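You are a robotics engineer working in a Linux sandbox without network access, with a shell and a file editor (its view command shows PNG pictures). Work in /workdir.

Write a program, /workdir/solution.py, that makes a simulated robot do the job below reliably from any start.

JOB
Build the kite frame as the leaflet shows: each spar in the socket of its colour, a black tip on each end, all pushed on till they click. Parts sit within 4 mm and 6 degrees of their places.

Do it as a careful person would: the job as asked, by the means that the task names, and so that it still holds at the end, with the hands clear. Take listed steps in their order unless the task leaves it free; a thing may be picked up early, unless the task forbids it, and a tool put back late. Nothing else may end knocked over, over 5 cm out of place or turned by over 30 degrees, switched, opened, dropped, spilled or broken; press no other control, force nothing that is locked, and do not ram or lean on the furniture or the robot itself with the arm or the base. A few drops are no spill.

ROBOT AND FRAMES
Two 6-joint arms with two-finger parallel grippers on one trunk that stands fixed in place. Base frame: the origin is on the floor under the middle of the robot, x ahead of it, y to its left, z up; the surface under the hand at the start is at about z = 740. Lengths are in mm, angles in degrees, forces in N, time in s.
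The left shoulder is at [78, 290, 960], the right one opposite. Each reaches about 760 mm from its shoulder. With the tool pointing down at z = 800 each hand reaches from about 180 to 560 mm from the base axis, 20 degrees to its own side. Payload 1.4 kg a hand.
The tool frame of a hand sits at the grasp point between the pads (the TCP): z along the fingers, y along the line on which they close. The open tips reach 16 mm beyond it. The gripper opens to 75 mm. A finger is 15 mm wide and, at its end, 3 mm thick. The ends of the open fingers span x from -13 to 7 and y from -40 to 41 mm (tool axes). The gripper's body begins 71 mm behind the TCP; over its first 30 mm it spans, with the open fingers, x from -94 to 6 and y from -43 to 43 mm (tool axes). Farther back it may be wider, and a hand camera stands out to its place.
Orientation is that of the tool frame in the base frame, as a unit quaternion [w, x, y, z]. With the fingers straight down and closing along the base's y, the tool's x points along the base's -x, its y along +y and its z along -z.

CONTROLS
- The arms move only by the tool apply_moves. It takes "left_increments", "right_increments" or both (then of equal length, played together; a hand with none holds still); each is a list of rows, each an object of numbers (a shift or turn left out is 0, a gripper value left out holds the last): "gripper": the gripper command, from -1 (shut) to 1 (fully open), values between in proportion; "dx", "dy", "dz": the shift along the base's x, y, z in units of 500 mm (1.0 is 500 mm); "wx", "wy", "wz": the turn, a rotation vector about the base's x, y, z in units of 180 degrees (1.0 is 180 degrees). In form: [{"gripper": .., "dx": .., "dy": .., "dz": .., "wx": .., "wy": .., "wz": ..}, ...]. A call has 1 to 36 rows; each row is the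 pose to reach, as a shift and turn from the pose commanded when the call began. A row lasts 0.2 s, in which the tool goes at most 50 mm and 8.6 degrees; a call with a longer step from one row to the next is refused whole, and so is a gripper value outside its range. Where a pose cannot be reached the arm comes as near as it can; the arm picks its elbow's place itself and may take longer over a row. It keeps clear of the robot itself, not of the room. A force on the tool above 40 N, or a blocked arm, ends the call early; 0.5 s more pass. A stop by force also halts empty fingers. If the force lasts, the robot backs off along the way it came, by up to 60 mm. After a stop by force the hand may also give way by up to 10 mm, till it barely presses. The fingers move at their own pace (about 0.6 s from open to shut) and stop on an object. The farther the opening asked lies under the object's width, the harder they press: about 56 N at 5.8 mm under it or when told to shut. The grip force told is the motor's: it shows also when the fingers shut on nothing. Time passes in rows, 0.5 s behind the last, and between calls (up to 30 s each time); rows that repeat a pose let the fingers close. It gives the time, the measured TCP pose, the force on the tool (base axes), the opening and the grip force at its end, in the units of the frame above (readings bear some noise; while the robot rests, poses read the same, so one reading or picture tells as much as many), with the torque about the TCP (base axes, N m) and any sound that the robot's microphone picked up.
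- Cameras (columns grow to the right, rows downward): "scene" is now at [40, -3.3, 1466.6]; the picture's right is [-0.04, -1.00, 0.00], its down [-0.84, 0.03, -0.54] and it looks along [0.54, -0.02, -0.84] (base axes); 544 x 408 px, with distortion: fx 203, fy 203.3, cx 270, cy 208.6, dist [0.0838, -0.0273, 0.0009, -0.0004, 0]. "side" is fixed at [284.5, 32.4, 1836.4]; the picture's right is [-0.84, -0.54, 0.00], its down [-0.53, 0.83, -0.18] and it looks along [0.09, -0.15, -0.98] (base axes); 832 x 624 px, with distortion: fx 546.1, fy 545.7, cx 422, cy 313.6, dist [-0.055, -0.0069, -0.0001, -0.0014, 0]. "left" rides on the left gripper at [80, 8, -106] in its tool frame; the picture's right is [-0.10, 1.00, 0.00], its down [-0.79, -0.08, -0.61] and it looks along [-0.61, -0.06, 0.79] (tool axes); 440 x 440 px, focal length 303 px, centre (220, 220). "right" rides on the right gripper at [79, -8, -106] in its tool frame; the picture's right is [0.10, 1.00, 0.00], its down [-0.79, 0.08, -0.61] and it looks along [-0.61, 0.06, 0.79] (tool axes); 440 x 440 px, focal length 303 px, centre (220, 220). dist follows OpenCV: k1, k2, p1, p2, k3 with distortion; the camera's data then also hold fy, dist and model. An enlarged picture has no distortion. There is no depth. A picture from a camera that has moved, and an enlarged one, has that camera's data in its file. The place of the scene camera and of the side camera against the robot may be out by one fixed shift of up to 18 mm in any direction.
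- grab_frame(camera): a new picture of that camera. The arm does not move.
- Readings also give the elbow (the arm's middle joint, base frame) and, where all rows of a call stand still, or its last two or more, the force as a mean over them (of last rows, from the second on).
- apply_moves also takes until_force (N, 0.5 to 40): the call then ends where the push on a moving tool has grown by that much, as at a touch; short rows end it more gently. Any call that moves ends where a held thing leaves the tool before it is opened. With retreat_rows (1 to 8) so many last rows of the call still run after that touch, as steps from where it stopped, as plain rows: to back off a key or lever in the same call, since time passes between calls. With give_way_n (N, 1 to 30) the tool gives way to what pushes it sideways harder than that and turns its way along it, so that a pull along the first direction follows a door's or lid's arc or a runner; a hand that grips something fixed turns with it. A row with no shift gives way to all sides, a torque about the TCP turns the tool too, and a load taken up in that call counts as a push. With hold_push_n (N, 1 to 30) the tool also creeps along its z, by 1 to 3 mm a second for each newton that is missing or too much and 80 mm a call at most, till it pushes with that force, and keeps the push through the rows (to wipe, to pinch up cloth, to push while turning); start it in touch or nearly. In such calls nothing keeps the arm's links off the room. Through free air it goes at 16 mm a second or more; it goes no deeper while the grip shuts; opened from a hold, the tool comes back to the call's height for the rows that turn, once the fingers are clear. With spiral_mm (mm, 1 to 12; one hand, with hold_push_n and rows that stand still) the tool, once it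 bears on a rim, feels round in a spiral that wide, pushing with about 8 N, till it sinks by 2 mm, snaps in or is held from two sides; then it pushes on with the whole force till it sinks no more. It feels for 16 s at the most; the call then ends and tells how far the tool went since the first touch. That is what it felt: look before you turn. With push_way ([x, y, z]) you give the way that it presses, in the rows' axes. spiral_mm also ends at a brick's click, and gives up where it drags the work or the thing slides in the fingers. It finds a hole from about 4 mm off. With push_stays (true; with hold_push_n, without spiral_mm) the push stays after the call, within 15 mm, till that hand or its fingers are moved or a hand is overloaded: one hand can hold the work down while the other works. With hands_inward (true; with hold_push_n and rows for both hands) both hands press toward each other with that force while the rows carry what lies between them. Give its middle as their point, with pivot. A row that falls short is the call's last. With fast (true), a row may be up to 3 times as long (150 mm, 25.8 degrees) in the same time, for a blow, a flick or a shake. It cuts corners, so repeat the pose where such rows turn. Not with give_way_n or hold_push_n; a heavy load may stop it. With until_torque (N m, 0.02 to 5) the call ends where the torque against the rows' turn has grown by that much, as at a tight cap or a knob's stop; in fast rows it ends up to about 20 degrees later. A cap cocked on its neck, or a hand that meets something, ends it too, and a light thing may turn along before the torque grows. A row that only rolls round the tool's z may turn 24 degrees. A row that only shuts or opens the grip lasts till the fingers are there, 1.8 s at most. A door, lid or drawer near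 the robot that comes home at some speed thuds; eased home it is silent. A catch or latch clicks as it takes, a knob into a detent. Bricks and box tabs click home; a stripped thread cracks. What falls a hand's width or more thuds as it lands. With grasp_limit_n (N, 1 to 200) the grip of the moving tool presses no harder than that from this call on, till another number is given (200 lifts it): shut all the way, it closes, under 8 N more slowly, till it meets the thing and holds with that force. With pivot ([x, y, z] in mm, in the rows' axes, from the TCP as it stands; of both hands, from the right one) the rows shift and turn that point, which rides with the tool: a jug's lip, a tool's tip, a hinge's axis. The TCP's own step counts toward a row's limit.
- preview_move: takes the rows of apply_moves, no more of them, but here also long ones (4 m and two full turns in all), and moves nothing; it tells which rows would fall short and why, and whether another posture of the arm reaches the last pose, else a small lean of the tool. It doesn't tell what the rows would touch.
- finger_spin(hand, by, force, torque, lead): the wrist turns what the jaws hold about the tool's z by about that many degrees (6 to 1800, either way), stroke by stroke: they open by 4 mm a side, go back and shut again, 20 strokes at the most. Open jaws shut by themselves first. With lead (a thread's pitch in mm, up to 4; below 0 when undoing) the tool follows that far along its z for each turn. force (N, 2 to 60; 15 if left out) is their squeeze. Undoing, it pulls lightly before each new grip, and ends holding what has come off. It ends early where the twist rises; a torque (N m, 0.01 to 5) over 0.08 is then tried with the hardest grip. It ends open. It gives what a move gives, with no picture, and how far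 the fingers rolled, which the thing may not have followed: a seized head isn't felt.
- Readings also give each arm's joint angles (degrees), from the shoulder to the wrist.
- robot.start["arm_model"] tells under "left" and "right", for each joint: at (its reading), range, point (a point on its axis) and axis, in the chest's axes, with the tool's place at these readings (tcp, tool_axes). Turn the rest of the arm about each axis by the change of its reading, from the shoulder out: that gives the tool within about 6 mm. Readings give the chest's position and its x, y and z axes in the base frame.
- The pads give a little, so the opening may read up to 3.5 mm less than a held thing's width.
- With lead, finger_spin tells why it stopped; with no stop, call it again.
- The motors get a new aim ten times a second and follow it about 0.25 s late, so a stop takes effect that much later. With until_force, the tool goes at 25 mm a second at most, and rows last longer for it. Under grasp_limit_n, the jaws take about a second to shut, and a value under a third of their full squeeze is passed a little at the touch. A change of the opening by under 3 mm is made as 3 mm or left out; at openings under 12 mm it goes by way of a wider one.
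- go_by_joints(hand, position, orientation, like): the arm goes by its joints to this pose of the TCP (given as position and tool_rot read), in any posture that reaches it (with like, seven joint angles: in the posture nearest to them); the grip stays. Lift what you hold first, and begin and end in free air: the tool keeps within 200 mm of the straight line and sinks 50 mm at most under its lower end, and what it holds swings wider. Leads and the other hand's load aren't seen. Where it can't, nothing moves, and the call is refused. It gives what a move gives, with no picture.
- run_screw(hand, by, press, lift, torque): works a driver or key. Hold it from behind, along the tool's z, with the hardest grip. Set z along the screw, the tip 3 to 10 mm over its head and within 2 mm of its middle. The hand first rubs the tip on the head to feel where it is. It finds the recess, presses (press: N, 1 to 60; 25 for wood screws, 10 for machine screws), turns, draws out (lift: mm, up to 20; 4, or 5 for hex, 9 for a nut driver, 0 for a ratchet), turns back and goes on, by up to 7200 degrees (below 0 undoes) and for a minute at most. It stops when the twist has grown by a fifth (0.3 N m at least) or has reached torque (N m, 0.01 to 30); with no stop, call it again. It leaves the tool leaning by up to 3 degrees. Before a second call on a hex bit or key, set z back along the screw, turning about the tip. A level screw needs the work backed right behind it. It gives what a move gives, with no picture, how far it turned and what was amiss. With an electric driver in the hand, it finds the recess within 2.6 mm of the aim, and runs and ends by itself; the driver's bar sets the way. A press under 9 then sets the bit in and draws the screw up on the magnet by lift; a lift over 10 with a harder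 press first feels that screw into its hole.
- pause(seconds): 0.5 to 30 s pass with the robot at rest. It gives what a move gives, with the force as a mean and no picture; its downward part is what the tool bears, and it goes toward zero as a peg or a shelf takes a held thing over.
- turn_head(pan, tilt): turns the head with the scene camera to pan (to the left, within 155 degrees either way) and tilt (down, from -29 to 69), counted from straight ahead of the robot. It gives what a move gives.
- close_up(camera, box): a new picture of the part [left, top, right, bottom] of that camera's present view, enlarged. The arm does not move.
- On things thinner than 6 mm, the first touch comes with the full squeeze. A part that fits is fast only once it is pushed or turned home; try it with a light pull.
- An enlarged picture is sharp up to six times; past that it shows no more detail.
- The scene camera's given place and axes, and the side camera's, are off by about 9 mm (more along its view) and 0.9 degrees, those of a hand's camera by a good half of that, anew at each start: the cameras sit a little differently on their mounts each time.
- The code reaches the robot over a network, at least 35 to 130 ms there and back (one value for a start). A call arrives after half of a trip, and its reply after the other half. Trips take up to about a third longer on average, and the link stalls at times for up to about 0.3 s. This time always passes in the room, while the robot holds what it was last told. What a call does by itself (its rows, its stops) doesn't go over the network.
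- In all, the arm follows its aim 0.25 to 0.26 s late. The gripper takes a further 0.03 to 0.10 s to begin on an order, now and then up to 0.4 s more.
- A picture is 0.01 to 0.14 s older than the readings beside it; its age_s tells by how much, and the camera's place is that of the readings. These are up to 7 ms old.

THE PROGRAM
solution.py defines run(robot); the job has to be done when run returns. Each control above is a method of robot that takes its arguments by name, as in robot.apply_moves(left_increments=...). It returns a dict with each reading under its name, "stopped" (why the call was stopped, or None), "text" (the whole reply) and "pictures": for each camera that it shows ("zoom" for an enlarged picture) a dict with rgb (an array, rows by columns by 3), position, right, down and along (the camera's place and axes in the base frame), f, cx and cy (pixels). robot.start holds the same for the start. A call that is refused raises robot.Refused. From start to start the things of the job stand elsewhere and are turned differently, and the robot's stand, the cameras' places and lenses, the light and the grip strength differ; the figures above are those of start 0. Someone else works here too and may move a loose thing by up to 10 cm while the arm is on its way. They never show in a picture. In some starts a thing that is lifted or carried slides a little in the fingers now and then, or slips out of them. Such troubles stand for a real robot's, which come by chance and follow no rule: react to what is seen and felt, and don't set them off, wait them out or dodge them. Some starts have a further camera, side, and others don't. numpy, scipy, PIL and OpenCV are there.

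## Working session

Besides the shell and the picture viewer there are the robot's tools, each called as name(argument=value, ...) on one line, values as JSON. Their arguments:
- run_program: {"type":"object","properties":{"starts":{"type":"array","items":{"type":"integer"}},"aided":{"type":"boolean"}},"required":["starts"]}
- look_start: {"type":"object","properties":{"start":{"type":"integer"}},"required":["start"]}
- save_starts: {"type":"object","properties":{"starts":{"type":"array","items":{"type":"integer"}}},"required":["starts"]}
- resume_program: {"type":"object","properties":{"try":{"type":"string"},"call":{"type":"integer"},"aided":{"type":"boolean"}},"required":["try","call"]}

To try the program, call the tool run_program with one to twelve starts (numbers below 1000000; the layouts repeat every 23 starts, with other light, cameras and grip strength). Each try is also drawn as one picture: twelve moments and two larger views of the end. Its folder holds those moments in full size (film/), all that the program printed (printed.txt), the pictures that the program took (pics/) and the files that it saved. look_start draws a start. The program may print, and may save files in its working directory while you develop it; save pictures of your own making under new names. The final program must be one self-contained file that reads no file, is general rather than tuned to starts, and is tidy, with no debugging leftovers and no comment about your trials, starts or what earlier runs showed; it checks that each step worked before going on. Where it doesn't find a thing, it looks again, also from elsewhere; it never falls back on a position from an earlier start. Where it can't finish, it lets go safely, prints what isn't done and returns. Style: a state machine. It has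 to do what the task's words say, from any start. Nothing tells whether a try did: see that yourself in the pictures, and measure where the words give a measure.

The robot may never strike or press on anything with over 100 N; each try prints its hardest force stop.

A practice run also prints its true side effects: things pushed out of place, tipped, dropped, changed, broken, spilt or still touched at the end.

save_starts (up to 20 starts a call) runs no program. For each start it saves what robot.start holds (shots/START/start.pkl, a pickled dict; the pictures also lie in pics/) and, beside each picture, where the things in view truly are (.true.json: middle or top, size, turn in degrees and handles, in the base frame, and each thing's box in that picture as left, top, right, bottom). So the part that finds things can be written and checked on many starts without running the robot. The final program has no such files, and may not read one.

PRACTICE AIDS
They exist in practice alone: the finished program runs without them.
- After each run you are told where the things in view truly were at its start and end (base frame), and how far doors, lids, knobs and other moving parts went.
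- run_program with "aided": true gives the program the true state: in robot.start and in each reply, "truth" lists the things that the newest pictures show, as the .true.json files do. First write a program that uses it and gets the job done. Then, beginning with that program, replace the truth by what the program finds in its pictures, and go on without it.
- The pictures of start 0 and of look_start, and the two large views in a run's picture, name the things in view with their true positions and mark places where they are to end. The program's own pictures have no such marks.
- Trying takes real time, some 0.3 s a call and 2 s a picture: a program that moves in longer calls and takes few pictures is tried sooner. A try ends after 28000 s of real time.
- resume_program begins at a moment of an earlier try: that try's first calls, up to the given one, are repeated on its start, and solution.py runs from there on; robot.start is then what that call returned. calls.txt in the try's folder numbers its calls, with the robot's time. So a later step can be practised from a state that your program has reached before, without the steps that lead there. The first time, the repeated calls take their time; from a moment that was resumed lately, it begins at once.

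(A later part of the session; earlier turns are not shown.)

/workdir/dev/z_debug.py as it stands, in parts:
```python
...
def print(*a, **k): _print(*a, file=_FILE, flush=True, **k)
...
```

```bash
cd /workdir/dev; cat d_shapes.py e_vision.py f_calib.py f_find.py
```

```text
# ------------------------------------------------- shapes as a camera sees them
class Shape:
    """Convex solids, each of one kind of surface, and the rims and sides of those that are round."""

    def __init__(self):
        self.solids, self.rims, self.sides = [], [], []

    def block(self, kind, corners):
        planes = np.unique(ConvexHull(corners).equations.round(4), axis=0)
        self.solids.append((kind, planes))
        return self

    def box(self, kind, low, high):
        return self.block(kind, np.array(list(itertools.product(*zip(low, high))), float))

    def lathe(self, kind, profile, T=np.eye(4), rims=True):
        """Adds a body of revolution about the x of T; the profile lists (distance along, radius)."""
        angles = np.linspace(0, 2 * np.pi, 24, endpoint=False)
        for (s0, r0), (s1, r1) in zip(profile, profile[1:]):
            if s1 > s0:
                self.block(kind, place(T, [[s, r * np.cos(a), r * np.sin(a)]
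                                           for s, r in ((s0, r0), (s1, r1)) for a in angles]))
                if s1 - s0 > 1.2:
                    self.sides.append((kind, T, s0, r0, s1, r1))
        self.rims += [(kind, T, s, r) for s, r in profile if rims]
        return self

    def edges(self, eye, spacing):
        """Points on the rims and on the sides' outlines as seen from `eye`, with tangents and kinds."""
        points, tangents, kinds = [], [], []

        def add(kind, T, local, along):
            points.append(place(T, local))
            tangents.append(unit(along) @ T[:3, :3].T)
            kinds.extend([kind] * len(local))

        for kind, T, s, r in self.rims:
            a = np.linspace(0, 2 * np.pi, max(8, int(2 * np.pi * r / spacing)), endpoint=False)
            add(kind, T, np.column_stack([s + 0 * a, r * np.cos(a), r * np.sin(a)]),
                np.column_stack([0 * a, -np.sin(a), np.cos(a)]))
        for kind, T, s0, r0, s1, r1 in self.sides:
            x, y, z = place(inverse(T), eye)
            cosine = (r0 + (r1 - r0) * (x - s0) / (s1 - s0)) / max(np.hypot(y, z), 1e-6)
            count = max(1, round((s1 - s0) / spacing))
            for sign in (-1, 1) if abs(cosine) < 1 else ():
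                a = np.arctan2(z, y) + sign * np.arccos(cosine)
                start, end = (np.array([s, r * np.cos(a), r * np.sin(a)]) for s, r in ((s0, r0), (s1, r1)))
                part = (np.arange(count)[:, None] + 0.5) / count
                add(kind, T, start + part * (end - start), np.tile(end - start, (count, 1)))
        return np.vstack(points), np.vstack(tangents), np.array(kinds)


def cast(bodies, rays):
    """What rays from the origin meet first among (shape, pose) pairs: its kind and its distance."""
    nearest, kinds = np.full(len(rays), np.inf), np.full(len(rays), 'nothing')
    for shape, T in bodies:
        eye, ways = inverse(T)[:3, 3], rays @ T[:3, :3]
        for kind, planes in shape.solids:
            slope = ways @ planes[:, :3].T
            slope[slope == 0] = 1e-12
            reach = -(planes[:, :3] @ eye + planes[:, 3]) / slope
            enter = np.where(slope < 0, reach, 0).max(1)
            hit = (enter < np.where(slope > 0, reach, np.inf).min(1)) & (enter < nearest)
            nearest[hit], kinds[hit] = enter[hit], kind
    return kinds, nearest


def cross_shape():
    shape = Shape().box('white', (-13, -13, -10), (13, 13, 10)).box('white', (-11, -4, 10), (11, 4, 24))
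    for colour, yaw in SOCKET_YAW.items():
        shape.lathe(colour, [(13, SOCKET_RADIUS), (SOCKET_MOUTH, SOCKET_RADIUS), (SOCKET_MOUTH, 6.0)],
                    pose(turn(EZ, yaw)))
    return shape


def spar_shape(colour):
    shape = Shape().lathe(colour, PLUG_PROFILE)
    return shape.lathe('wood', [(PLUG_PROFILE[-1][0], 3.0), (95, 3.0)], rims=False)


def finger_shape(opening):
    """Both fingers, a little too large, as things that hide others."""
    shape = Shape()
    corners = np.array([[8, 0, 17], [-4, 0, 17], [8, 4, 17], [-4, 4, 17], [8, 0, -48], [8, 26, -48],
                        [-72, 0, -48], [-72, 20, -48]], float) + [0, opening / 2 - 0.3, 0]
    shape.block('finger', corners).block('finger', corners * [1, -1, 1])
    return shape.box('finger', (-94, -68, -80), (6, 68, -48))


SOCKET_RADIUS = 8.75
PLUG_PROFILE = [(0, 2.2), (1.5, 3.5), (16, 3.5), (16, 5.0), (26, 5.0), (26, 3.1), (53.5, 3.1)]
TIP_PROFILE = [(0, 5.0), (0, 7.0), (17, 7.0), (18.5, 4.2), (20.5, 4.2), (22, 7.0), (25, 6.4), (26, 3.0)]
END_PROFILE = [(-70, 3.0), (-1, 3.0), (0, 2.2)]
SHAPES = {colour: spar_shape(colour) for colour in SPAR_LENGTH}
SHAPES.update(cross=cross_shape(), tip=Shape().lathe('black', TIP_PROFILE), end=Shape().lathe('wood', END_PROFILE))
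SHAPES['end'].rims.pop(0)

# ------------------------------------------------------------------ vision
TABLE_TINT = np.array([0.20, -0.37])


def step(x):
    return 1 / (1 + np.exp(-np.clip(x, -30, 30)))


def sample(image, pixels):
    """Interpolated values of an image at a two-dimensional array of pixel positions."""
    return cv2.remap(image, np.asarray(pixels, np.float32), None, cv2.INTER_LINEAR, borderMode=cv2.BORDER_REPLICATE)


def table_tint(rgb):
    """The table top's red and blue against its green, as logarithms, in a picture that shows it."""
    values = np.log(np.asarray(rgb, float).reshape(-1, 3) + 1)
    tint = values[:, [0, 2]] - values[:, [1]]
    wood = (np.abs(tint - TABLE_TINT) < (0.2, 0.15)).all(1) & (values[:, 1] > 4)
    return np.median(tint[wood], axis=0) if wood.mean() > 0.03 else TABLE_TINT


class View:
    """A picture without distortion, with its camera's pose and what kind of surface each pixel shows."""

    def __init__(self, picture, tint, offset=(0, 0, 0)):
        axes = np.column_stack([picture['right'], picture['down'], picture['along']])
        self.T = pose(Rotation.from_matrix(axes).as_matrix(), np.add(picture['position'], offset))
        self.rgb = np.asarray(picture['rgb'], np.float32)
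        self.f, self.centre = float(picture['f']), np.array([picture['cx'], picture['cy']], float)
        self.size = np.array(self.rgb.shape[1::-1])
        self.tint, self.maps = tint, {}

    def project(self, points):
        """Pixels of points given in the camera's own frame."""
        return self.centre + self.f * points[..., :2] / np.maximum(points[..., 2:], 1.0)

    def rays(self, pixels):
        return unit(np.concatenate([(pixels - self.centre) / self.f, np.ones_like(pixels[..., :1])], -1))

    def inside(self, pixels, border=0):
        return ((pixels >= border) & (pixels <= self.size - 1 - border)).all(-1)

    def kind(self, name):
        """How surely each pixel shows the named kind of surface, from 0 to 1."""
        if not self.maps:
            gain = np.exp(np.insert(TABLE_TINT - self.tint, 1, 0)).astype(np.float32)
            r, g, b = np.log(cv2.GaussianBlur(self.rgb, (0, 0), 0.9) * gain + 2).transpose(2, 0, 1)
            dim = np.log(cv2.GaussianBlur(self.rgb, (0, 0), 1.4) * gain + 2)
            warmth, redness = dim[..., 0] - dim[..., 2], dim[..., 0] - dim[..., 1]
            wood = step((r - b - 0.33) / 0.04) * step((g - b - 0.15) / 0.04) * step((0.95 - g + b) / 0.08)
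            self.maps = {
                'red': step((r - g - 0.72) / 0.08),
                'green': step((g - r - 0.25) / 0.08) * step((g - b - 0.1) / 0.05),
                'blue': step((b - r - 0.25) / 0.08) * step((b - g - 0.1) / 0.05),
                'yellow': step((g - b - 0.9) / 0.08) * step((0.6 - r + g) / 0.05),
                'wood': wood * step((0.42 - np.abs(r - g)) / 0.03) * step((r - g - 0.03) / 0.03),
                'black': step((0.42 - np.abs(warmth)) / 0.04) * step((0.22 - np.abs(redness)) / 0.04)
                * step((4.85 - dim[..., 1]) / 0.1),
                'brown': step((redness - 0.33) / 0.03) * step((4.6 - dim[..., 1]) / 0.1)}
        return self.maps[name]


class Outline:
    """The edges of a shape that a view should show, the shape standing at T in the camera's frame."""

    def __init__(self, view, shape, T, others):
        scale = view.f / max(T[2, 3], 30.0)
        points, tangents, kinds = shape.edges(inverse(T)[:3, 3], max(1.0, 5 / scale))
        self.points, self.tangents = points, tangents
        pixels, normals = self.seen(view, T)
        bodies = [(shape, T)] + list(others)
        clear = cast(bodies, view.rays(pixels))[1] > np.linalg.norm(place(T, points), axis=1) - 0.7
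        gap = max(2.0, 0.3 * scale) * normals
        behind, ahead = (cast(bodies, view.rays(pixels + sign * gap))[0] for sign in (-1, 1))
        keep = clear & ((behind == kinds) | (ahead == kinds)) & (behind != 'finger') & (ahead != 'finger')
        self.points, self.kinds = points[keep], kinds[keep]
        self.tangents = (tangents * np.where(behind == kinds, 1, -1)[:, None])[keep]
        self.outer = (behind != ahead)[keep]

    def seen(self, view, T):
        """Pixels of the edge points and their normals, which point out of the shape."""
        points = place(T, self.points)
        pixels = view.project(points)
        along = unit(view.project(points + 0.1 * self.tangents @ T[:3, :3].T) - pixels)
        return pixels, along[:, ::-1] * [1, -1]


def find_edges(view, outline, T, reach):
    """The likeliest edge within `reach` pixels of each outline point: its pixel, normal and certainty."""
    pixels, normals = outline.seen(view, T)
    steps = np.arange(-int(reach) - 7, int(reach) + 8)
    lines = pixels[:, None] + steps[:, None] * normals[:, None]
    along = normals[:, None, ::-1] * [1, -1]
    colours = np.mean([sample(view.rgb, lines + k * along) for k in (-3, -1.5, 0, 1.5, 3)], axis=0)
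    own = np.zeros(lines.shape[:2], np.float32)
    for kind in set(outline.kinds):
        own[outline.kinds == kind] = sample(view.kind(kind), lines[outline.kinds == kind])

    def at(values, offset):
        return values[:, 6 + offset:values.shape[1] - 6 + offset]

    slope = (at(colours, 1) - at(colours, -1)) - 0.125 * (at(colours, 4) - at(colours, -4))
    sharp = np.linalg.norm(slope, axis=2) / (at(colours, 0).mean(2) + 40)
    inner, outer = np.maximum(at(own, -3), at(own, -6)), at(own, 3)
    light = np.log(colours.mean(2) + 10)
    darker = step((at(light, 3) - at(light, -3) - 0.15) / 0.04) * step((4.6 - at(light, -3)) / 0.1)
    fits = np.where(outline.outer[:, None], inner * (1 - outer), 0.6 * inner * outer)
    fits = np.where((outline.kinds == 'wood')[:, None], at(own, -3), fits)
    fits = np.where(((outline.kinds == 'black') & outline.outer)[:, None], np.maximum(fits, 0.9 * darker), fits)
    peak = (sharp >= np.roll(sharp, 1, 1)) & (sharp >= np.roll(sharp, -1, 1)) & view.inside(at(lines, 0), 4)
    peak[:, [0, -1]] = False
    certainty = peak * fits * sharp ** 2 / (sharp ** 2 + 0.04 ** 2)
    steps = steps[6:-6]
    best = (certainty * np.exp(-0.7 * (steps / reach) ** 2)).argmax(1).clip(1, len(steps) - 2)
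    rows = np.arange(len(best))
    before, here, after = (sharp[rows, best + k] for k in (-1, 0, 1))
    offset = steps[best] + np.clip(0.5 * (after - before) / np.maximum(2 * here - before - after, 1e-6), -1, 1)
    return pixels + offset[:, None] * normals, normals, certainty[rows, best]


def nudged(T, change):
    """A pose shifted and turned about its own origin by six numbers (mm, radians)."""
    return pose(rot(change[3:]) @ T[:3, :3], T[:3, 3] + change[:3])


def difference(A, B):
    return np.concatenate([A[:3, 3] - B[:3, 3], rotvec(A[:3, :3] @ B[:3, :3].T)])


def fit_edges(view, outline, T, prior, weight, reaches):
    """Draws a pose onto the picture's edges; gives it with its information matrix and its support."""
    for reach in reaches:
        targets, normals, certainty = find_edges(view, outline, T, reach)
        for _ in range(3):
            points = place(T, outline.points)
            pixels = view.project(points)
            miss = ((targets - pixels) * normals).sum(1)
            pull = np.column_stack([normals * view.f, -(normals * (pixels - view.centre)).sum(1)]) / points[:, 2:]
            J = np.hstack([pull, np.cross(points - T[:3, 3], pull)])
            spread = max(0.7, 0.25 * reach)
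            trust = certainty / (1 + (miss / spread) ** 2) / spread ** 2
            information = J.T @ (trust[:, None] * J)
            T = nudged(T, np.linalg.solve(information + weight, J.T @ (trust * miss) - weight @ difference(T, prior)))
    counted = outline.outer & view.inside(pixels, 5)
    support = (certainty * (np.abs(miss) < 1.6))[counted].sum() / max(counted.sum(), 25)
    return T, information, support


def edge_fields(view, kinds, blur, stride, margin):
    """Per kind of surface, two thinned-out maps that tell where its edges run and which way they face."""
    fields = {}
    for kind in kinds:
        if kind == 'wood':
            light = np.log(cv2.GaussianBlur(view.rgb.mean(2), (0, 0), 1.0) + 40)
            light -= cv2.GaussianBlur(light, (0, 0), 2.5)
            slope = (cv2.Sobel(light, -1, 1, 0) + 1j * cv2.Sobel(light, -1, 0, 1)) / 8
            field = slope ** 2 / (np.abs(slope) ** 2 + 0.005 ** 2) * cv2.dilate(view.kind(kind), np.ones((5, 5))) / 3
        else:
            field = (cv2.Sobel(view.kind(kind), -1, 1, 0) + 1j * cv2.Sobel(view.kind(kind), -1, 0, 1)) / -8
        pair = cv2.GaussianBlur(np.dstack([field.real, field.imag]).astype(np.float32), (0, 0), blur) * 2.5 * blur
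        pair = np.dstack([np.clip(pair, -1, 1), np.full(pair.shape[:2], -0.2, np.float32)])[::stride, ::stride]
        fields[kind] = np.pad(pair, ((margin, margin), (margin, margin), (0, 0)))
    return fields


def rough_poses(view, outline, prior, spread, tilt, count=3):
    """Poses near the prior whose outline, slid over the picture, matches it best."""
    middle = place(prior, outline.points.mean(0))
    scale = view.f / middle[2]
    blur = float(np.clip(0.6 * scale, 2.0, 6.0))
    stride = int(blur)
    span = int(min(spread * scale, 260) / stride) + 1
    chosen = np.flatnonzero(outline.outer)
    chosen = chosen[::len(chosen) // 70 + 1]
    fields = edge_fields(view, set(outline.kinds[chosen]), blur, stride, 2 * span)
    offsets = np.arange(-span, span + 1) * stride
    penalty = 0.08 * (offsets[:, None] ** 2 + offsets ** 2) / (spread * scale) ** 2
    ray, found = unit(middle), []
    for spin, depth in itertools.product(np.linspace(-tilt, tilt, 2 * int(tilt / 3.5) + 3), (-0.6, 0, 0.6)):
        R = turn(ray, spin)
        T = pose(R, middle + depth * min(spread, 25) * ray - R @ middle) @ prior
        pixels, normals = outline.seen(view, T)
        score = np.zeros((2 * span + 1, 2 * span + 1), np.float32)
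        for i in chosen:
            field, (nx, ny) = fields[outline.kinds[i]], normals[i]
            u, v = np.round(pixels[i] / stride).astype(int) + span
            window = field[max(v, 0):v + 2 * span + 1, max(u, 0):u + 2 * span + 1]
            if min(u, v) >= 0 and window.shape[:2] == score.shape:
                facing = (nx * nx - ny * ny, 2 * nx * ny) if outline.kinds[i] == 'wood' else (nx, ny)
                score += window @ np.array([*facing, 1], np.float32)
        score = score / len(chosen) - penalty - 0.02 * (spin / tilt) ** 2
        v, u = np.unravel_index(score.argmax(), score.shape)
        towards = view.rays(view.project(middle) + [offsets[u], offsets[v]])
        found.append((score[v, u], pose(None, (towards - ray) * np.linalg.norm(middle)) @ T))
    return [T for _, T in sorted(found, key=lambda item: -item[0])[:count]], blur


Fit = collections.namedtuple('Fit', 'T information support')
SURE = 0.45  # the share of an outline that has to lie on edges for a thing to count as seen


def track(view, shape, expected, spread, tilt, others=()):
    """Finds a shape within about `spread` mm and `tilt` degrees of where it is expected (base frame)."""
    to_camera = inverse(view.T)
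    prior = to_camera @ expected
    others = [(other, to_camera @ T) for other, T in others]
    if prior[2, 3] < 30:
        return Fit(expected, np.zeros((6, 6)), 0.0)
    outline = Outline(view, shape, prior, others)
    if outline.outer.sum() < 8:
        return Fit(expected, np.zeros((6, 6)), 0.0)
    weight = np.diag(np.repeat([3 / spread, 3 / np.radians(tilt)], 3) ** 2)
    starts, blur = rough_poses(view, outline, prior, spread, tilt)
    fits = []
    for T in starts:
        for reaches in ((3 * blur, 2 * blur), (1.5 * blur, 4), (3, 2.5)):
            outline = Outline(view, shape, T, others)
            if outline.outer.sum() < 8:
                break
            T, information, support = fit_edges(view, outline, T, prior, weight, reaches)
        else:
            fits.append(Fit(view.T @ T, information, support))
    return max(fits, key=lambda fit: fit.support, default=Fit(expected, np.zeros((6, 6)), 0.0))


def fingertip(view, expected):
    """The pixel of a fingertip's apex near the expected one, or None unless a clean dark wedge stands there."""
    zoom = view.f / 300
    offsets = np.arange(-55, 55, 0.25) * zoom
    grid = np.dstack(np.meshgrid(offsets, offsets)) + expected
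    light = sample(cv2.GaussianBlur(view.rgb.mean(2), (0, 0), 0.6 * zoom), grid)
    level = np.exp(cv2.threshold((40 * np.log(light + 10)).astype(np.uint8), 0, 1, cv2.THRESH_OTSU)[0] / 40) - 10
    for _ in range(2):
        labels = cv2.connectedComponents((light < level).astype(np.uint8))[1]
        finger = labels == np.bincount(labels[-1], minlength=2)[1:].argmax() + 1
        top = finger.any(1).argmax()
        if not 16 <= top < len(offsets) - 70 or not finger.any():
            return None
        column = int(np.flatnonzero(finger[top + 6]).mean())
        level = (light[top - 16:top - 8, column].mean() + np.median(light[top:top + 40][finger[top:top + 40]])) / 2
    widths = finger[[top + 12, top + 32, top + 64]].sum(1) / 4
    if not ((widths > (6, 9.5, 15)) & (widths < (11, 17, 27))).all():
        return None
    return expected + [offsets[0] + np.flatnonzero(finger[top + 6]).mean() * 0.25 * zoom, offsets[top]]


def camera_error(view, tool, opening):
    """How far a hand's camera truly sits from its given place (tool axes), or None if that cannot be seen."""
    apexes = place(inverse(view.T) @ tool, FINGER_APEX * [[1, -1, 1], [1, 1, 1]] + np.outer([-1, 1], EY) * opening / 2)
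    pixels = [fingertip(view, pixel) for pixel in view.project(apexes)]
    if any(pixel is None for pixel in pixels):
        return None
    across = [np.eye(3) - np.outer(ray, ray) for ray in view.rays(np.array(pixels))]
    error = np.linalg.solve(sum(across), sum(P @ apex for P, apex in zip(across, apexes)))
    if np.abs(view.project(apexes - error) - pixels).max() > view.f / 120 or np.linalg.norm(error) > 32:
        return None
    return tool[:3, :3].T @ view.T[:3, :3] @ error


# ---------------------------------------------------- finding things on the table
LYING_Z = TABLE_Z + 15
Blob = collections.namedtuple('Blob', 'spot thickness length')


def hidden(eye, points, balls):
    """Which points the balls hide from an eye."""
    ways = unit(points - eye)
    balls = balls[np.linalg.norm(balls[:, :3] - eye, axis=1) > balls[:, 3] + 35]
    towards = balls[:, :3] - eye
    along = np.maximum(ways @ towards.T, 0)
    return ((towards ** 2).sum(1) - along ** 2 < balls[:, 3] ** 2).any(-1)


def blobs(view, kind, covers):
    """Patches of one kind of surface that lie on the table or on a rest, with their sizes in mm."""
    mask = (view.kind(kind) > 0.5).astype(np.uint8)
    mask = cv2.morphologyEx(mask, cv2.MORPH_CLOSE, np.ones((3, 3), np.uint8))
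    count, labels, stats, centres = cv2.connectedComponentsWithStats(mask)
    inward = cv2.distanceTransform(mask, cv2.DIST_L2, 5)
    ground = np.maximum(view.kind('wood'), view.kind('brown'))
    eye, found = view.T[:3, 3], []
    for label in np.flatnonzero(stats[1:, cv2.CC_STAT_AREA] > 25) + 1:
        ray = view.rays(centres[label])
        way = view.T[:3, :3] @ ray
        distance = (LYING_Z - eye[2]) / min(way[2], -1e-3)
        spot, mm = eye + distance * way, distance * ray[2] / view.f
        if not (100 < spot[0] < 830 and abs(spot[1]) < 640) or hidden(eye, spot, covers):
            continue
        patch = labels == label
        outward = cv2.distanceTransform((~patch).astype(np.uint8), cv2.DIST_L2, 3) * mm
        ring = (outward > 7) & (outward < 16)
        if ring.any() and ground[ring].mean() > 0.4:
            length = max(cv2.minAreaRect(np.argwhere(patch).astype(np.float32))[1]) * mm
            found.append(Blob(spot, (2 * inward[patch].max() - 1) * mm, length))
    return found


def sightings(view, covers):
    """Names and places of all that looks like a part in a view."""
    found, sockets = [], []
    for colour in SPAR_LENGTH:
        for blob in blobs(view, colour, covers):
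            if 11.5 < blob.thickness < 24:
                sockets.append((colour, blob.spot))
            elif 4.5 < blob.thickness <= 11.5 and 24 < blob.length < 75:
                found.append((colour, blob.spot))
    for _, spot in sockets:
        near = {colour: other for colour, other in sockets if np.linalg.norm(other - spot) < 70}
        if len(near) > 1:
            found.append(('cross', np.mean(list(near.values()), axis=0)))
    return found + [('tip', blob.spot) for blob in blobs(view, 'black', covers)
                    if 6.5 < blob.thickness < 18 and 11 < blob.length < 36]


class TableMap:
    """Where the table top is bare, as the cameras have last seen it."""
    CELL, CORNER = 5.0, np.array([100.0, -650.0])

    def __init__(self):
        cells = np.stack(np.meshgrid(np.arange(140), np.arange(261), indexing='ij'), -1)
        self.points = np.dstack([self.CORNER + self.CELL * cells, np.full(cells.shape[:2], TABLE_Z + 6)])
        self.layers = collections.defaultdict(lambda: np.zeros((2,) + cells.shape[:2], bool))

    def update(self, camera, view, covers):
        pixels = view.project(place(inverse(view.T), self.points))
        seen = view.inside(pixels) & ~hidden(view.T[:3, 3], self.points, covers)
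        for layer, kind in zip(self.layers[camera], ('wood', 'brown')):
            layer[seen] = sample(view.kind(kind), pixels)[seen] > 0.5

    def distances(self, balls):
        """For each cell the distance to the nearest rest, table edge or one of the balls."""
        wood, brown = np.any(list(self.layers.values()), axis=0).astype(np.uint8)
        brown = cv2.morphologyEx(cv2.morphologyEx(brown, cv2.MORPH_CLOSE, np.ones((3, 3))), cv2.MORPH_OPEN, np.ones((3, 3)))
        bare = cv2.morphologyEx(wood, cv2.MORPH_CLOSE, np.ones((7, 7))) * (1 - brown)
        bare[[0, -1]] = bare[:, [0, -1]] = 0
        for ball in balls:
            bare[np.linalg.norm(self.points[..., :2] - ball[:2], axis=-1) < ball[3] + 3] = 0
        return (cv2.distanceTransform(bare, cv2.DIST_L2, 5) - cv2.distanceTransform(1 - bare, cv2.DIST_L2, 5)) * self.CELL

    def room(self, distances, balls):
        """The least room around those of the balls (or stacks of them) that are low enough to meet things."""
        cells = np.round((balls[..., :2] - self.CORNER) / self.CELL).astype(int).clip(0, np.array(distances.shape) - 1)
        room = distances[cells[..., 0], cells[..., 1]] - balls[..., 3]
        return np.where(balls[..., 2] - balls[..., 3] < CLUTTER_Z, room, np.inf).min(-1)
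```

```bash
cd /workdir/dev; cat z_debug.py mock.py vlib.py; ls /workdir /workdir/shots/3 /workdir/shots/3/pics
```

```text
# ---- development hooks (not part of the final program)
import pickle, time, os, traceback
np.set_printoptions(precision=1, suppress=True, linewidth=200)
_FILE = open('log.txt', 'w'); _print = print
def print(*a, **k): _print(*a, file=_FILE, flush=True, **k)
_LOG = {'n': 0, 'tracks': [], 'views': []}
_track = track
def _shape_name(s):
    return next((k for k, v in SHAPES.items() if v is s), None)
def track(view, shape, expected, spread, tilt, others=(), **k):
    fit = _track(view, shape, expected, spread, tilt, others, **k)
    if not hasattr(view, 'n'):
        view.n = len(_LOG['views'])
        _LOG['views'].append(dict(png=cv2.imencode('.png', view.rgb.astype(np.uint8))[1], T=view.T, f=view.f, centre=view.centre, tint=view.tint, call=_LOG['n'], tools=_LOG['tools']()))
    _LOG['tracks'].append(dict(view=view.n, name=_shape_name(shape), expected=expected, spread=spread, tilt=tilt, k=k, T=fit.T, support=fit.support, state=_LOG['state'],
                               others=[(_shape_name(s) or s.opening, T) for s, T in others]))
    if tilt != 17:
        print(f'      v{view.n} {_shape_name(shape)} {fit.support:.2f} d', place(inverse(expected), fit.T[:3, 3]), 'a %.1f' % angle_between(fit.T[:3, 0], expected[:3, 0]))
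    return fit
_finger_shape = finger_shape
def finger_shape(opening):
    s = _finger_shape(opening); s.opening = opening; return s
class _Robot:
    def __init__(s, r): s.r = r; s.start = r.start; s.Refused = r.Refused; s.t = 0; s.truth = None
    def __getattr__(s, name):
        def f(**k):
            r = getattr(s.r, name)(**k); _LOG['n'] += 1; s.t = r.get('time', s.t)
            s.truth = r.get('truth', s.truth)
            extra = [l for l in r['text'].split('\n') if not l.startswith(('left_', 'right_', 'time', 'chest', 'head', 'left j', 'right j')) and 'times;' not in l and l.strip()]
            if (extra and name == 'apply_moves') or r.get('stopped'): print('   >>', _LOG['n'], r.get('stopped'), extra)
            return r
        return f
def _dump(j):
    P = lambda p: None if p is None else dict(name=p.name, T=p.T, known=p.known, laid=p.laid)
    return dict(loose=[P(p) for p in j.loose], fitted=list(j.fitted), layers=dict(j.table.layers), tints=j.rig.tints,
                hands={n: dict(load=P(h.load), **{k: getattr(h, k) for k in ('mount', 'camera_error', 'aim', 'lead', 'opening', 'load_pose')}) for n, h in j.rig.hands.items()})
def _restore(j, d):
    j.fitted += d['fitted']; j.uncalibrated = []; j.table.layers.update(d['layers']); j.rig.tints = d['tints']
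    def P(p):
        if p is None: return None
        q = Part(p['name'], np.zeros(3), j.fitted if p['name'] == 'cross' else []); q.T, q.known, q.laid = p['T'], p['known'], p['laid']; return q
    j.loose = [P(p) for p in d['loose']]
    for n, h in j.rig.hands.items():
        for k, v in d['hands'][n].items(): setattr(h, k, P(v) if k == 'load' else v)
def _wrap(name):
    f = getattr(Job, name)
    def g(self):
        _LOG['state'] = name; t = time.process_time()
        who = self.part.name if self.part and name in ('inspect', 'plan', 'pick') else ''
        if name != 'choose': print(f'[{_LOG["n"]} t={self.rig.robot.t:.0f}] {name} {who}', (self.part.spot if who else ''), (self.hand.name if name in ('pick', 'lay') else ''))
        if name in ('present', 'survey', 'put_down') or (name == 'choose' and not self.fitter.load):
            pickle.dump(_dump(self), open(f'job_{_LOG["n"]}_{name}.pkl', 'wb'))
        r = f(self)
        if name in ('survey', 'scan'): print('    loose', [(p.name, p.spot.round()[:2].astype(int).tolist()) for p in self.loose])
        if name == 'calibrate': print('    errors', [h.camera_error for h in self.rig.hands.values()])
        if name == 'inspect': print('    at', self.part.spot, 'axis', self.part.T[:3, 0] * 10, 'support %.2f' % max([t['support'] for t in _LOG['tracks'][-12:]] + [0]))
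        if name == 'plan' and self.grasp is not None: print('    grasp', 'working' if self.grasp is WORKING[self.part.sort] else (self.grasp.T[:3, 2] * 10, self.grasp.width), '%.1fs' % (time.process_time() - t))
        if name == 'lay': print('    laid', self.loose[-1].name, self.loose[-1].spot, self.loose[-1].T[:3, 0] * 10)
        if name == 'pick': print('    width', self.hand.width)
        return r
    g.__name__ = name; setattr(Job, name, g)
for _n in 'survey calibrate scan choose inspect plan pick put_down lay present align insert press release recover give_up finish'.split(): _wrap(_n)
def run(robot):
    job = Job(_Robot(robot)); _LOG['tools'] = lambda: {n: (h.T, h.width) for n, h in job.rig.hands.items()}
    try:
        if globals().get('DEV_MAIN'): DEV_MAIN(job)
        else: job.run()
    except Exception: print(traceback.format_exc())
    finally:
        _FILE.close(); L = open('log.txt').read().split('\n'); _print(sum(' recover' in l for l in L), 'recoveries;', L[-2][:150])
        pickle.dump({k: _LOG[k] for k in ('tracks', 'views')}, open('tracks.pkl', 'wb'))
# kinematic dry run of the whole job on the saved layouts, with vision replaced by the truth
import sys,os,pickle,json,glob,time
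src=''.join(open(f'/workdir/dev/{f}.py').read() for f in 'a_kin b_body c_parts d_shapes e_vision f_calib f_find g_motion h_plans k_job l_fit'.split())
exec(src); np.set_printoptions(precision=0,suppress=True,linewidth=200)
class Refused(Exception): pass
def layout(i):
    th={}
    for f in glob.glob(f'/workdir/shots/{i}/pics/*.true.json'):
        for t in json.load(open(f))['things']: th[(t['name'],tuple(t['centre']))]=t
    return list(th.values())
class Mock:
    Refused=Refused
    def __init__(s,i,rng=None):
        s.start=pickle.load(open(f'/workdir/shots/{i}/start.pkl','rb')); s.r=dict(s.start); s.n=s.pics=s.rows=0; s.things=[]; s.rests=[]; s.held={}; s.min={}
        s.T={h:Hand(h,s.start).T for h in SIDE}
        for t in layout(i):
            c=np.array(t['centre']); n=t['name']
            if n=='centre cross': s.things.append(['cross',pose(turn(EZ,t['yaw']),c-[0,0,7])])
            elif n=='spar tip': s.things.append(['tip',pose(turn(EZ,t['yaw']+90),c)@shift(-13)])
            elif n.endswith(' spar'): s.things.append([n.split()[0],pose(turn(EZ,t['yaw']+90),c)@shift(-t['size'][2]/2)])
            elif n in('spar rest','tip board'): s.rests.append((pose(turn(EZ,t['yaw']),c),np.array(t['size'])/2))
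    def apply_moves(s,**k):
        s.n+=1
        for key,rows in k.items():
            h=key.split('_')[0]; T0=P=s.T[h]; assert 1<=len(rows)<=36; s.rows+=len(rows)
            for r in rows:
                T=nudged(T0,np.array([r[a] for a in('dx','dy','dz','wx','wy','wz')])*np.repeat([500,np.pi],3)); d,a=pose_gap(T,P); P=T
                if d>50 or a>8.6: raise Refused(f'step {d:.0f} {a:.1f}')
                assert -1<=r['gripper']<=1
            s.T[h]=T; w=(r['gripper']+1)*37.5
            if h in s.held:
                t,rel,wd=s.held[h]; t[1]=T@rel
                if w>1: del s.held[h]
                else: w=wd
            elif w<1:
                t=min(s.things,key=lambda t:np.linalg.norm(place(t[1],[{'cross':0,'tip':13}.get(t[0],50),0,0])-T[:3,3])); w=s.job.grasp.width; s.held[h]=(t,inverse(T)@t[1],w)
            q=Rotation.from_matrix(T[:3,:3]).as_quat(); s.r.update({h+'_position':T[:3,3],h+'_tool_rot':np.roll(q,1),h+'_gripper_width':w})
        s.r.update(text='',stopped=None); return s.r
    def close_up(s,camera,box): s.pics+=1; return dict(pictures={'zoom':s.start['pictures'][camera]})
    def grab_frame(s,camera): s.pics+=1; return dict(pictures=s.start['pictures'])
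def track(view,shape,expected,spread,tilt,others=()):
    name=next(k for k,v in SHAPES.items() if v is shape)
    if name=='end': return Fit(expected,None,1.)
    T=min((t[1] for t in M.things if t[0]==name),key=lambda T:np.linalg.norm(T[:3,3]-expected[:3,3]))
    return Fit(T,None,1.)
def sightings(view,covers): return [(t[0],place(t[1],SORTS[t[0] if t[0] in SORTS else 'spar'].middle)) for t in M.things if not any(t is v[0] for v in M.held.values())]
def camera_error(*a): return np.zeros(3)
def upd(self,camera,view,covers):
    P=self.points; L=self.layers['x']; L[0]=(P[...,0]>EDGE)&(P[...,0]<720)&(abs(P[...,1])<590)
    for T,h in M.rests: L[1]|=(abs(place(inverse(T),P))[...,:2]<h[:2]+4).all(-1)
TableMap.update=upd
def insert(self):
    t=M.held['right'][0]; M.things=[x for x in M.things if x is not t]; return self.release
Job.insert=insert
EDGE=int(os.environ.get('EDGE',260)); V=os.environ.get('V')
_lay=Job.lay;_pick=Job.pick
def lay(self):
    p=self.hand.load; r=_lay(self); room=self.table.room(self.distances(p),carry(p.T,p.balls())); M.log.append(f'({p.spot[0]:.0f},{p.spot[1]:.0f})r{room:.0f}'); return r
def pick(self):
    g=self.grasp; M.log.append(f"{self.hand.name[0].upper()}:{self.part.name[:3]}"+('' if g is WORKING[self.part.sort] else f"/{angle_between(g.T[:3,2],-EZ):.0f}{'b' if g.width==12.8 else ''}")); return _pick(self)
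Job.lay=lay;Job.pick=pick
if __name__=='__main__':
  for i in map(int,sys.argv[1:]):
    M=Mock(i); M.log=[]; t=time.time(); M.job=Job(M); M.job.run(); print(i,M.n,'calls',M.pics,'pics',M.rows,'rows %.0fs'%(time.time()-t),' '.join(M.log),flush=True)
import json,pickle,glob,time,sys,os
for f in ('a_kin','b_body','c_parts','d_shapes','e_vision','f_calib','f_find','g_motion','h_plans'): exec(open(f'/workdir/dev/{f}.py').read())
from PIL import Image
np.set_printoptions(precision=2,suppress=True,linewidth=200)
def loadpic(f):
    d=json.load(open(f[:-4]+'.json')); d['rgb']=np.array(Image.open(f).convert('RGB')); return d
def draw(view,items,others=(),s=2,gam=.7):
    im=cv2.resize(((view.rgb/255)**gam*255).astype(np.uint8),None,fx=s,fy=s,interpolation=cv2.INTER_CUBIC)
    C=inverse(view.T)
    for shape,T,col in items:
        o=Outline(view,shape,C@T,[(a,C@b) for a,b in others]); px,n=o.seen(view,C@T)
        for p,k in zip(px,o.outer):
            cv2.circle(im,tuple(int(round(x)) for x in ((p+.5)*s-.5)*4),4,col if k else (255,255,0),-1,cv2.LINE_AA,2)
    return im
def sheet(ims,cols,f='/workdir/pics/m.png'):
    h=max(i.shape[0] for i in ims); w=max(i.shape[1] for i in ims); M=np.zeros((h*-(-len(ims)//cols),w*cols,3),np.uint8)
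    for k,i in enumerate(ims): M[k//cols*h:k//cols*h+i.shape[0],k%cols*w:k%cols*w+i.shape[1]]=i
    Image.fromarray(M).save(f)
def toolT(r,h):
    q=r[h+'_tool_rot']; return pose(Rotation.from_quat([q[1],q[2],q[3],q[0]]).as_matrix(),r[h+'_position'])
def dirn(a): return turn(EZ,a)@EX
def resid(v,shape,T,others=(),acc=None):
    """per-edge residual in mm (outward positive), keyed by (kind,s,r,rim/side)"""
    C=inverse(v.T); Tc=C@T; o=Outline(v,shape,Tc,[(a,C@b) for a,b in others])
    tg,n,c=find_edges(v,o,Tc,5); px,_=o.seen(v,Tc); m=((tg-px)*n).sum(1)*place(Tc,o.points)[:,2]/v.f
    acc={} if acc is None else acc
    for p,t,k,mi,ci,ou in zip(o.points,o.tangents,o.kinds,m,c,o.outer):
        if ci<.3: continue
        if shape is SHAPES['cross']:
            R=turn(EZ,-SOCKET_YAW[k]); p=R@p; t=R@t
        r=np.hypot(p[1],p[2])
        key=(str(k),'rim',round(p[0],1),round(r,1),bool(ou)) if abs(t[0])<1e-3 else (str(k),'side',int(p[0]//8*8),round(r*2)/2,bool(ou))
        acc.setdefault(key,[]).append(mi)
    return acc
def presid(acc):
    for k in sorted(acc):
        if len(acc[k])>3: print('   ',[x if not isinstance(x,np.floating) else float(x) for x in k],len(acc[k]),'%.2f +- %.2f'%(np.median(acc[k]),np.std(acc[k])))
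def runpic(run,n):
    """picture number n of a run, with the readings before it"""
    log=pickle.load(open(f'/workdir/runs/{run}/log.pkl','rb')); f=glob.glob(f'/workdir/runs/{run}/pics/{n:03d}_*.png')[0]
    return loadpic(f),log
/workdir:
__pycache__
dev
pics
runs
shots
solution.py
start0
summ.py

/workdir/shots/3:
pics
start.pkl

/workdir/shots/3/pics:
000_left.json
000_left.png
000_left.true.json
000_right.json
000_right.png
000_right.true.json
000_scene.json
000_scene.png
000_scene.true.json
000_side.json
000_side.png
000_side.true.json
```

```bash
cd /workdir; python3 - <<'E'
import json,glob
for i in (3,19):
    th={}
    for f in glob.glob(f'/workdir/shots/{i}/pics/*.true.json'):
        for t in json.load(open(f))['things']: th[(t['name'],tuple(t['centre']))]=t
    for t in th.values(): print(i,t['name'],t['centre'],t['size'],t.get('yaw'))
E
cat dev/mont.py; ls runs | tail -5; ls shots/19/pics
```

```text
3 centre cross [472.0, 199.0, 757.0] [64.0, 64.0, 34.0] 151.0
3 yellow spar [629.0, -189.0, 759.0] [10.0, 10.0, 116.0] -67.0
3 spar tip [682.0, 425.0, 761.0] [14.0, 14.0, 26.0] -38.0
3 blue spar [624.0, -154.0, 759.0] [10.0, 10.0, 241.0] -67.0
3 spar tip [435.0, -254.0, 761.0] [14.0, 14.0, 26.0] -15.0
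3 red spar [611.0, -123.0, 759.0] [10.0, 10.0, 161.0] -67.0
3 spar tip [716.0, 398.0, 761.0] [14.0, 14.0, 26.0] -38.0
3 green spar [650.0, -217.0, 759.0] [10.0, 10.0, 161.0] -67.0
3 spar tip [478.0, -265.0, 761.0] [14.0, 14.0, 26.0] -15.0
3 tip board [455.0, -260.0, 748.0] [44.0, 92.0, 16.0] -105.0
19 centre cross [495.0, 170.0, 757.0] [64.0, 64.0, 34.0] 162.0
19 yellow spar [662.0, -8.0, 759.0] [10.0, 10.0, 116.0] -57.0
19 spar tip [528.0, 429.0, 761.0] [14.0, 14.0, 26.0] -23.0
19 blue spar [651.0, 25.0, 759.0] [10.0, 10.0, 241.0] -57.0
19 spar tip [485.0, -151.0, 761.0] [14.0, 14.0, 26.0] 6.0
19 red spar [632.0, 54.0, 759.0] [10.0, 10.0, 161.0] -57.0
19 spar tip [569.0, 412.0, 761.0] [14.0, 14.0, 26.0] -23.0
19 green spar [688.0, -32.0, 759.0] [10.0, 10.0, 161.0] -57.0
19 spar tip [529.0, -147.0, 761.0] [14.0, 14.0, 26.0] 6.0
19 tip board [547.0, 420.0, 748.0] [44.0, 92.0, 16.0] -113.0
19 tip board [506.0, -150.0, 748.0] [44.0, 92.0, 16.0] -84.0
import sys,glob
from PIL import Image, ImageDraw
def mont(files,out,cols=3,w=520):
    ims=[Image.open(f).convert('RGB') for f in files]
    ims=[i.resize((w,int(i.height*w/i.width)),Image.LANCZOS) for i in ims]
    h=max(i.height for i in ims); rows=(len(ims)+cols-1)//cols
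    m=Image.new('RGB',(w*cols,h*rows))
    for k,i in enumerate(ims):
        ImageDraw.Draw(i).text((3,3),files[k].split('/')[-1],fill=(255,255,0))
        m.paste(i,((k%cols)*w,(k//cols)*h))
    m.save(out)
if __name__=='__main__':
    mont(sys.argv[3:],'/workdir/pics/m.png',int(sys.argv[1]),int(sys.argv[2]))
014_start0
015_start0
016_start0
017_start3
018_start3
000_left.json
000_left.png
000_left.true.json
000_right.json
000_right.png
000_right.true.json
000_scene.json
000_scene.png
000_scene.true.json
000_side.json
000_side.png
000_side.true.json
```

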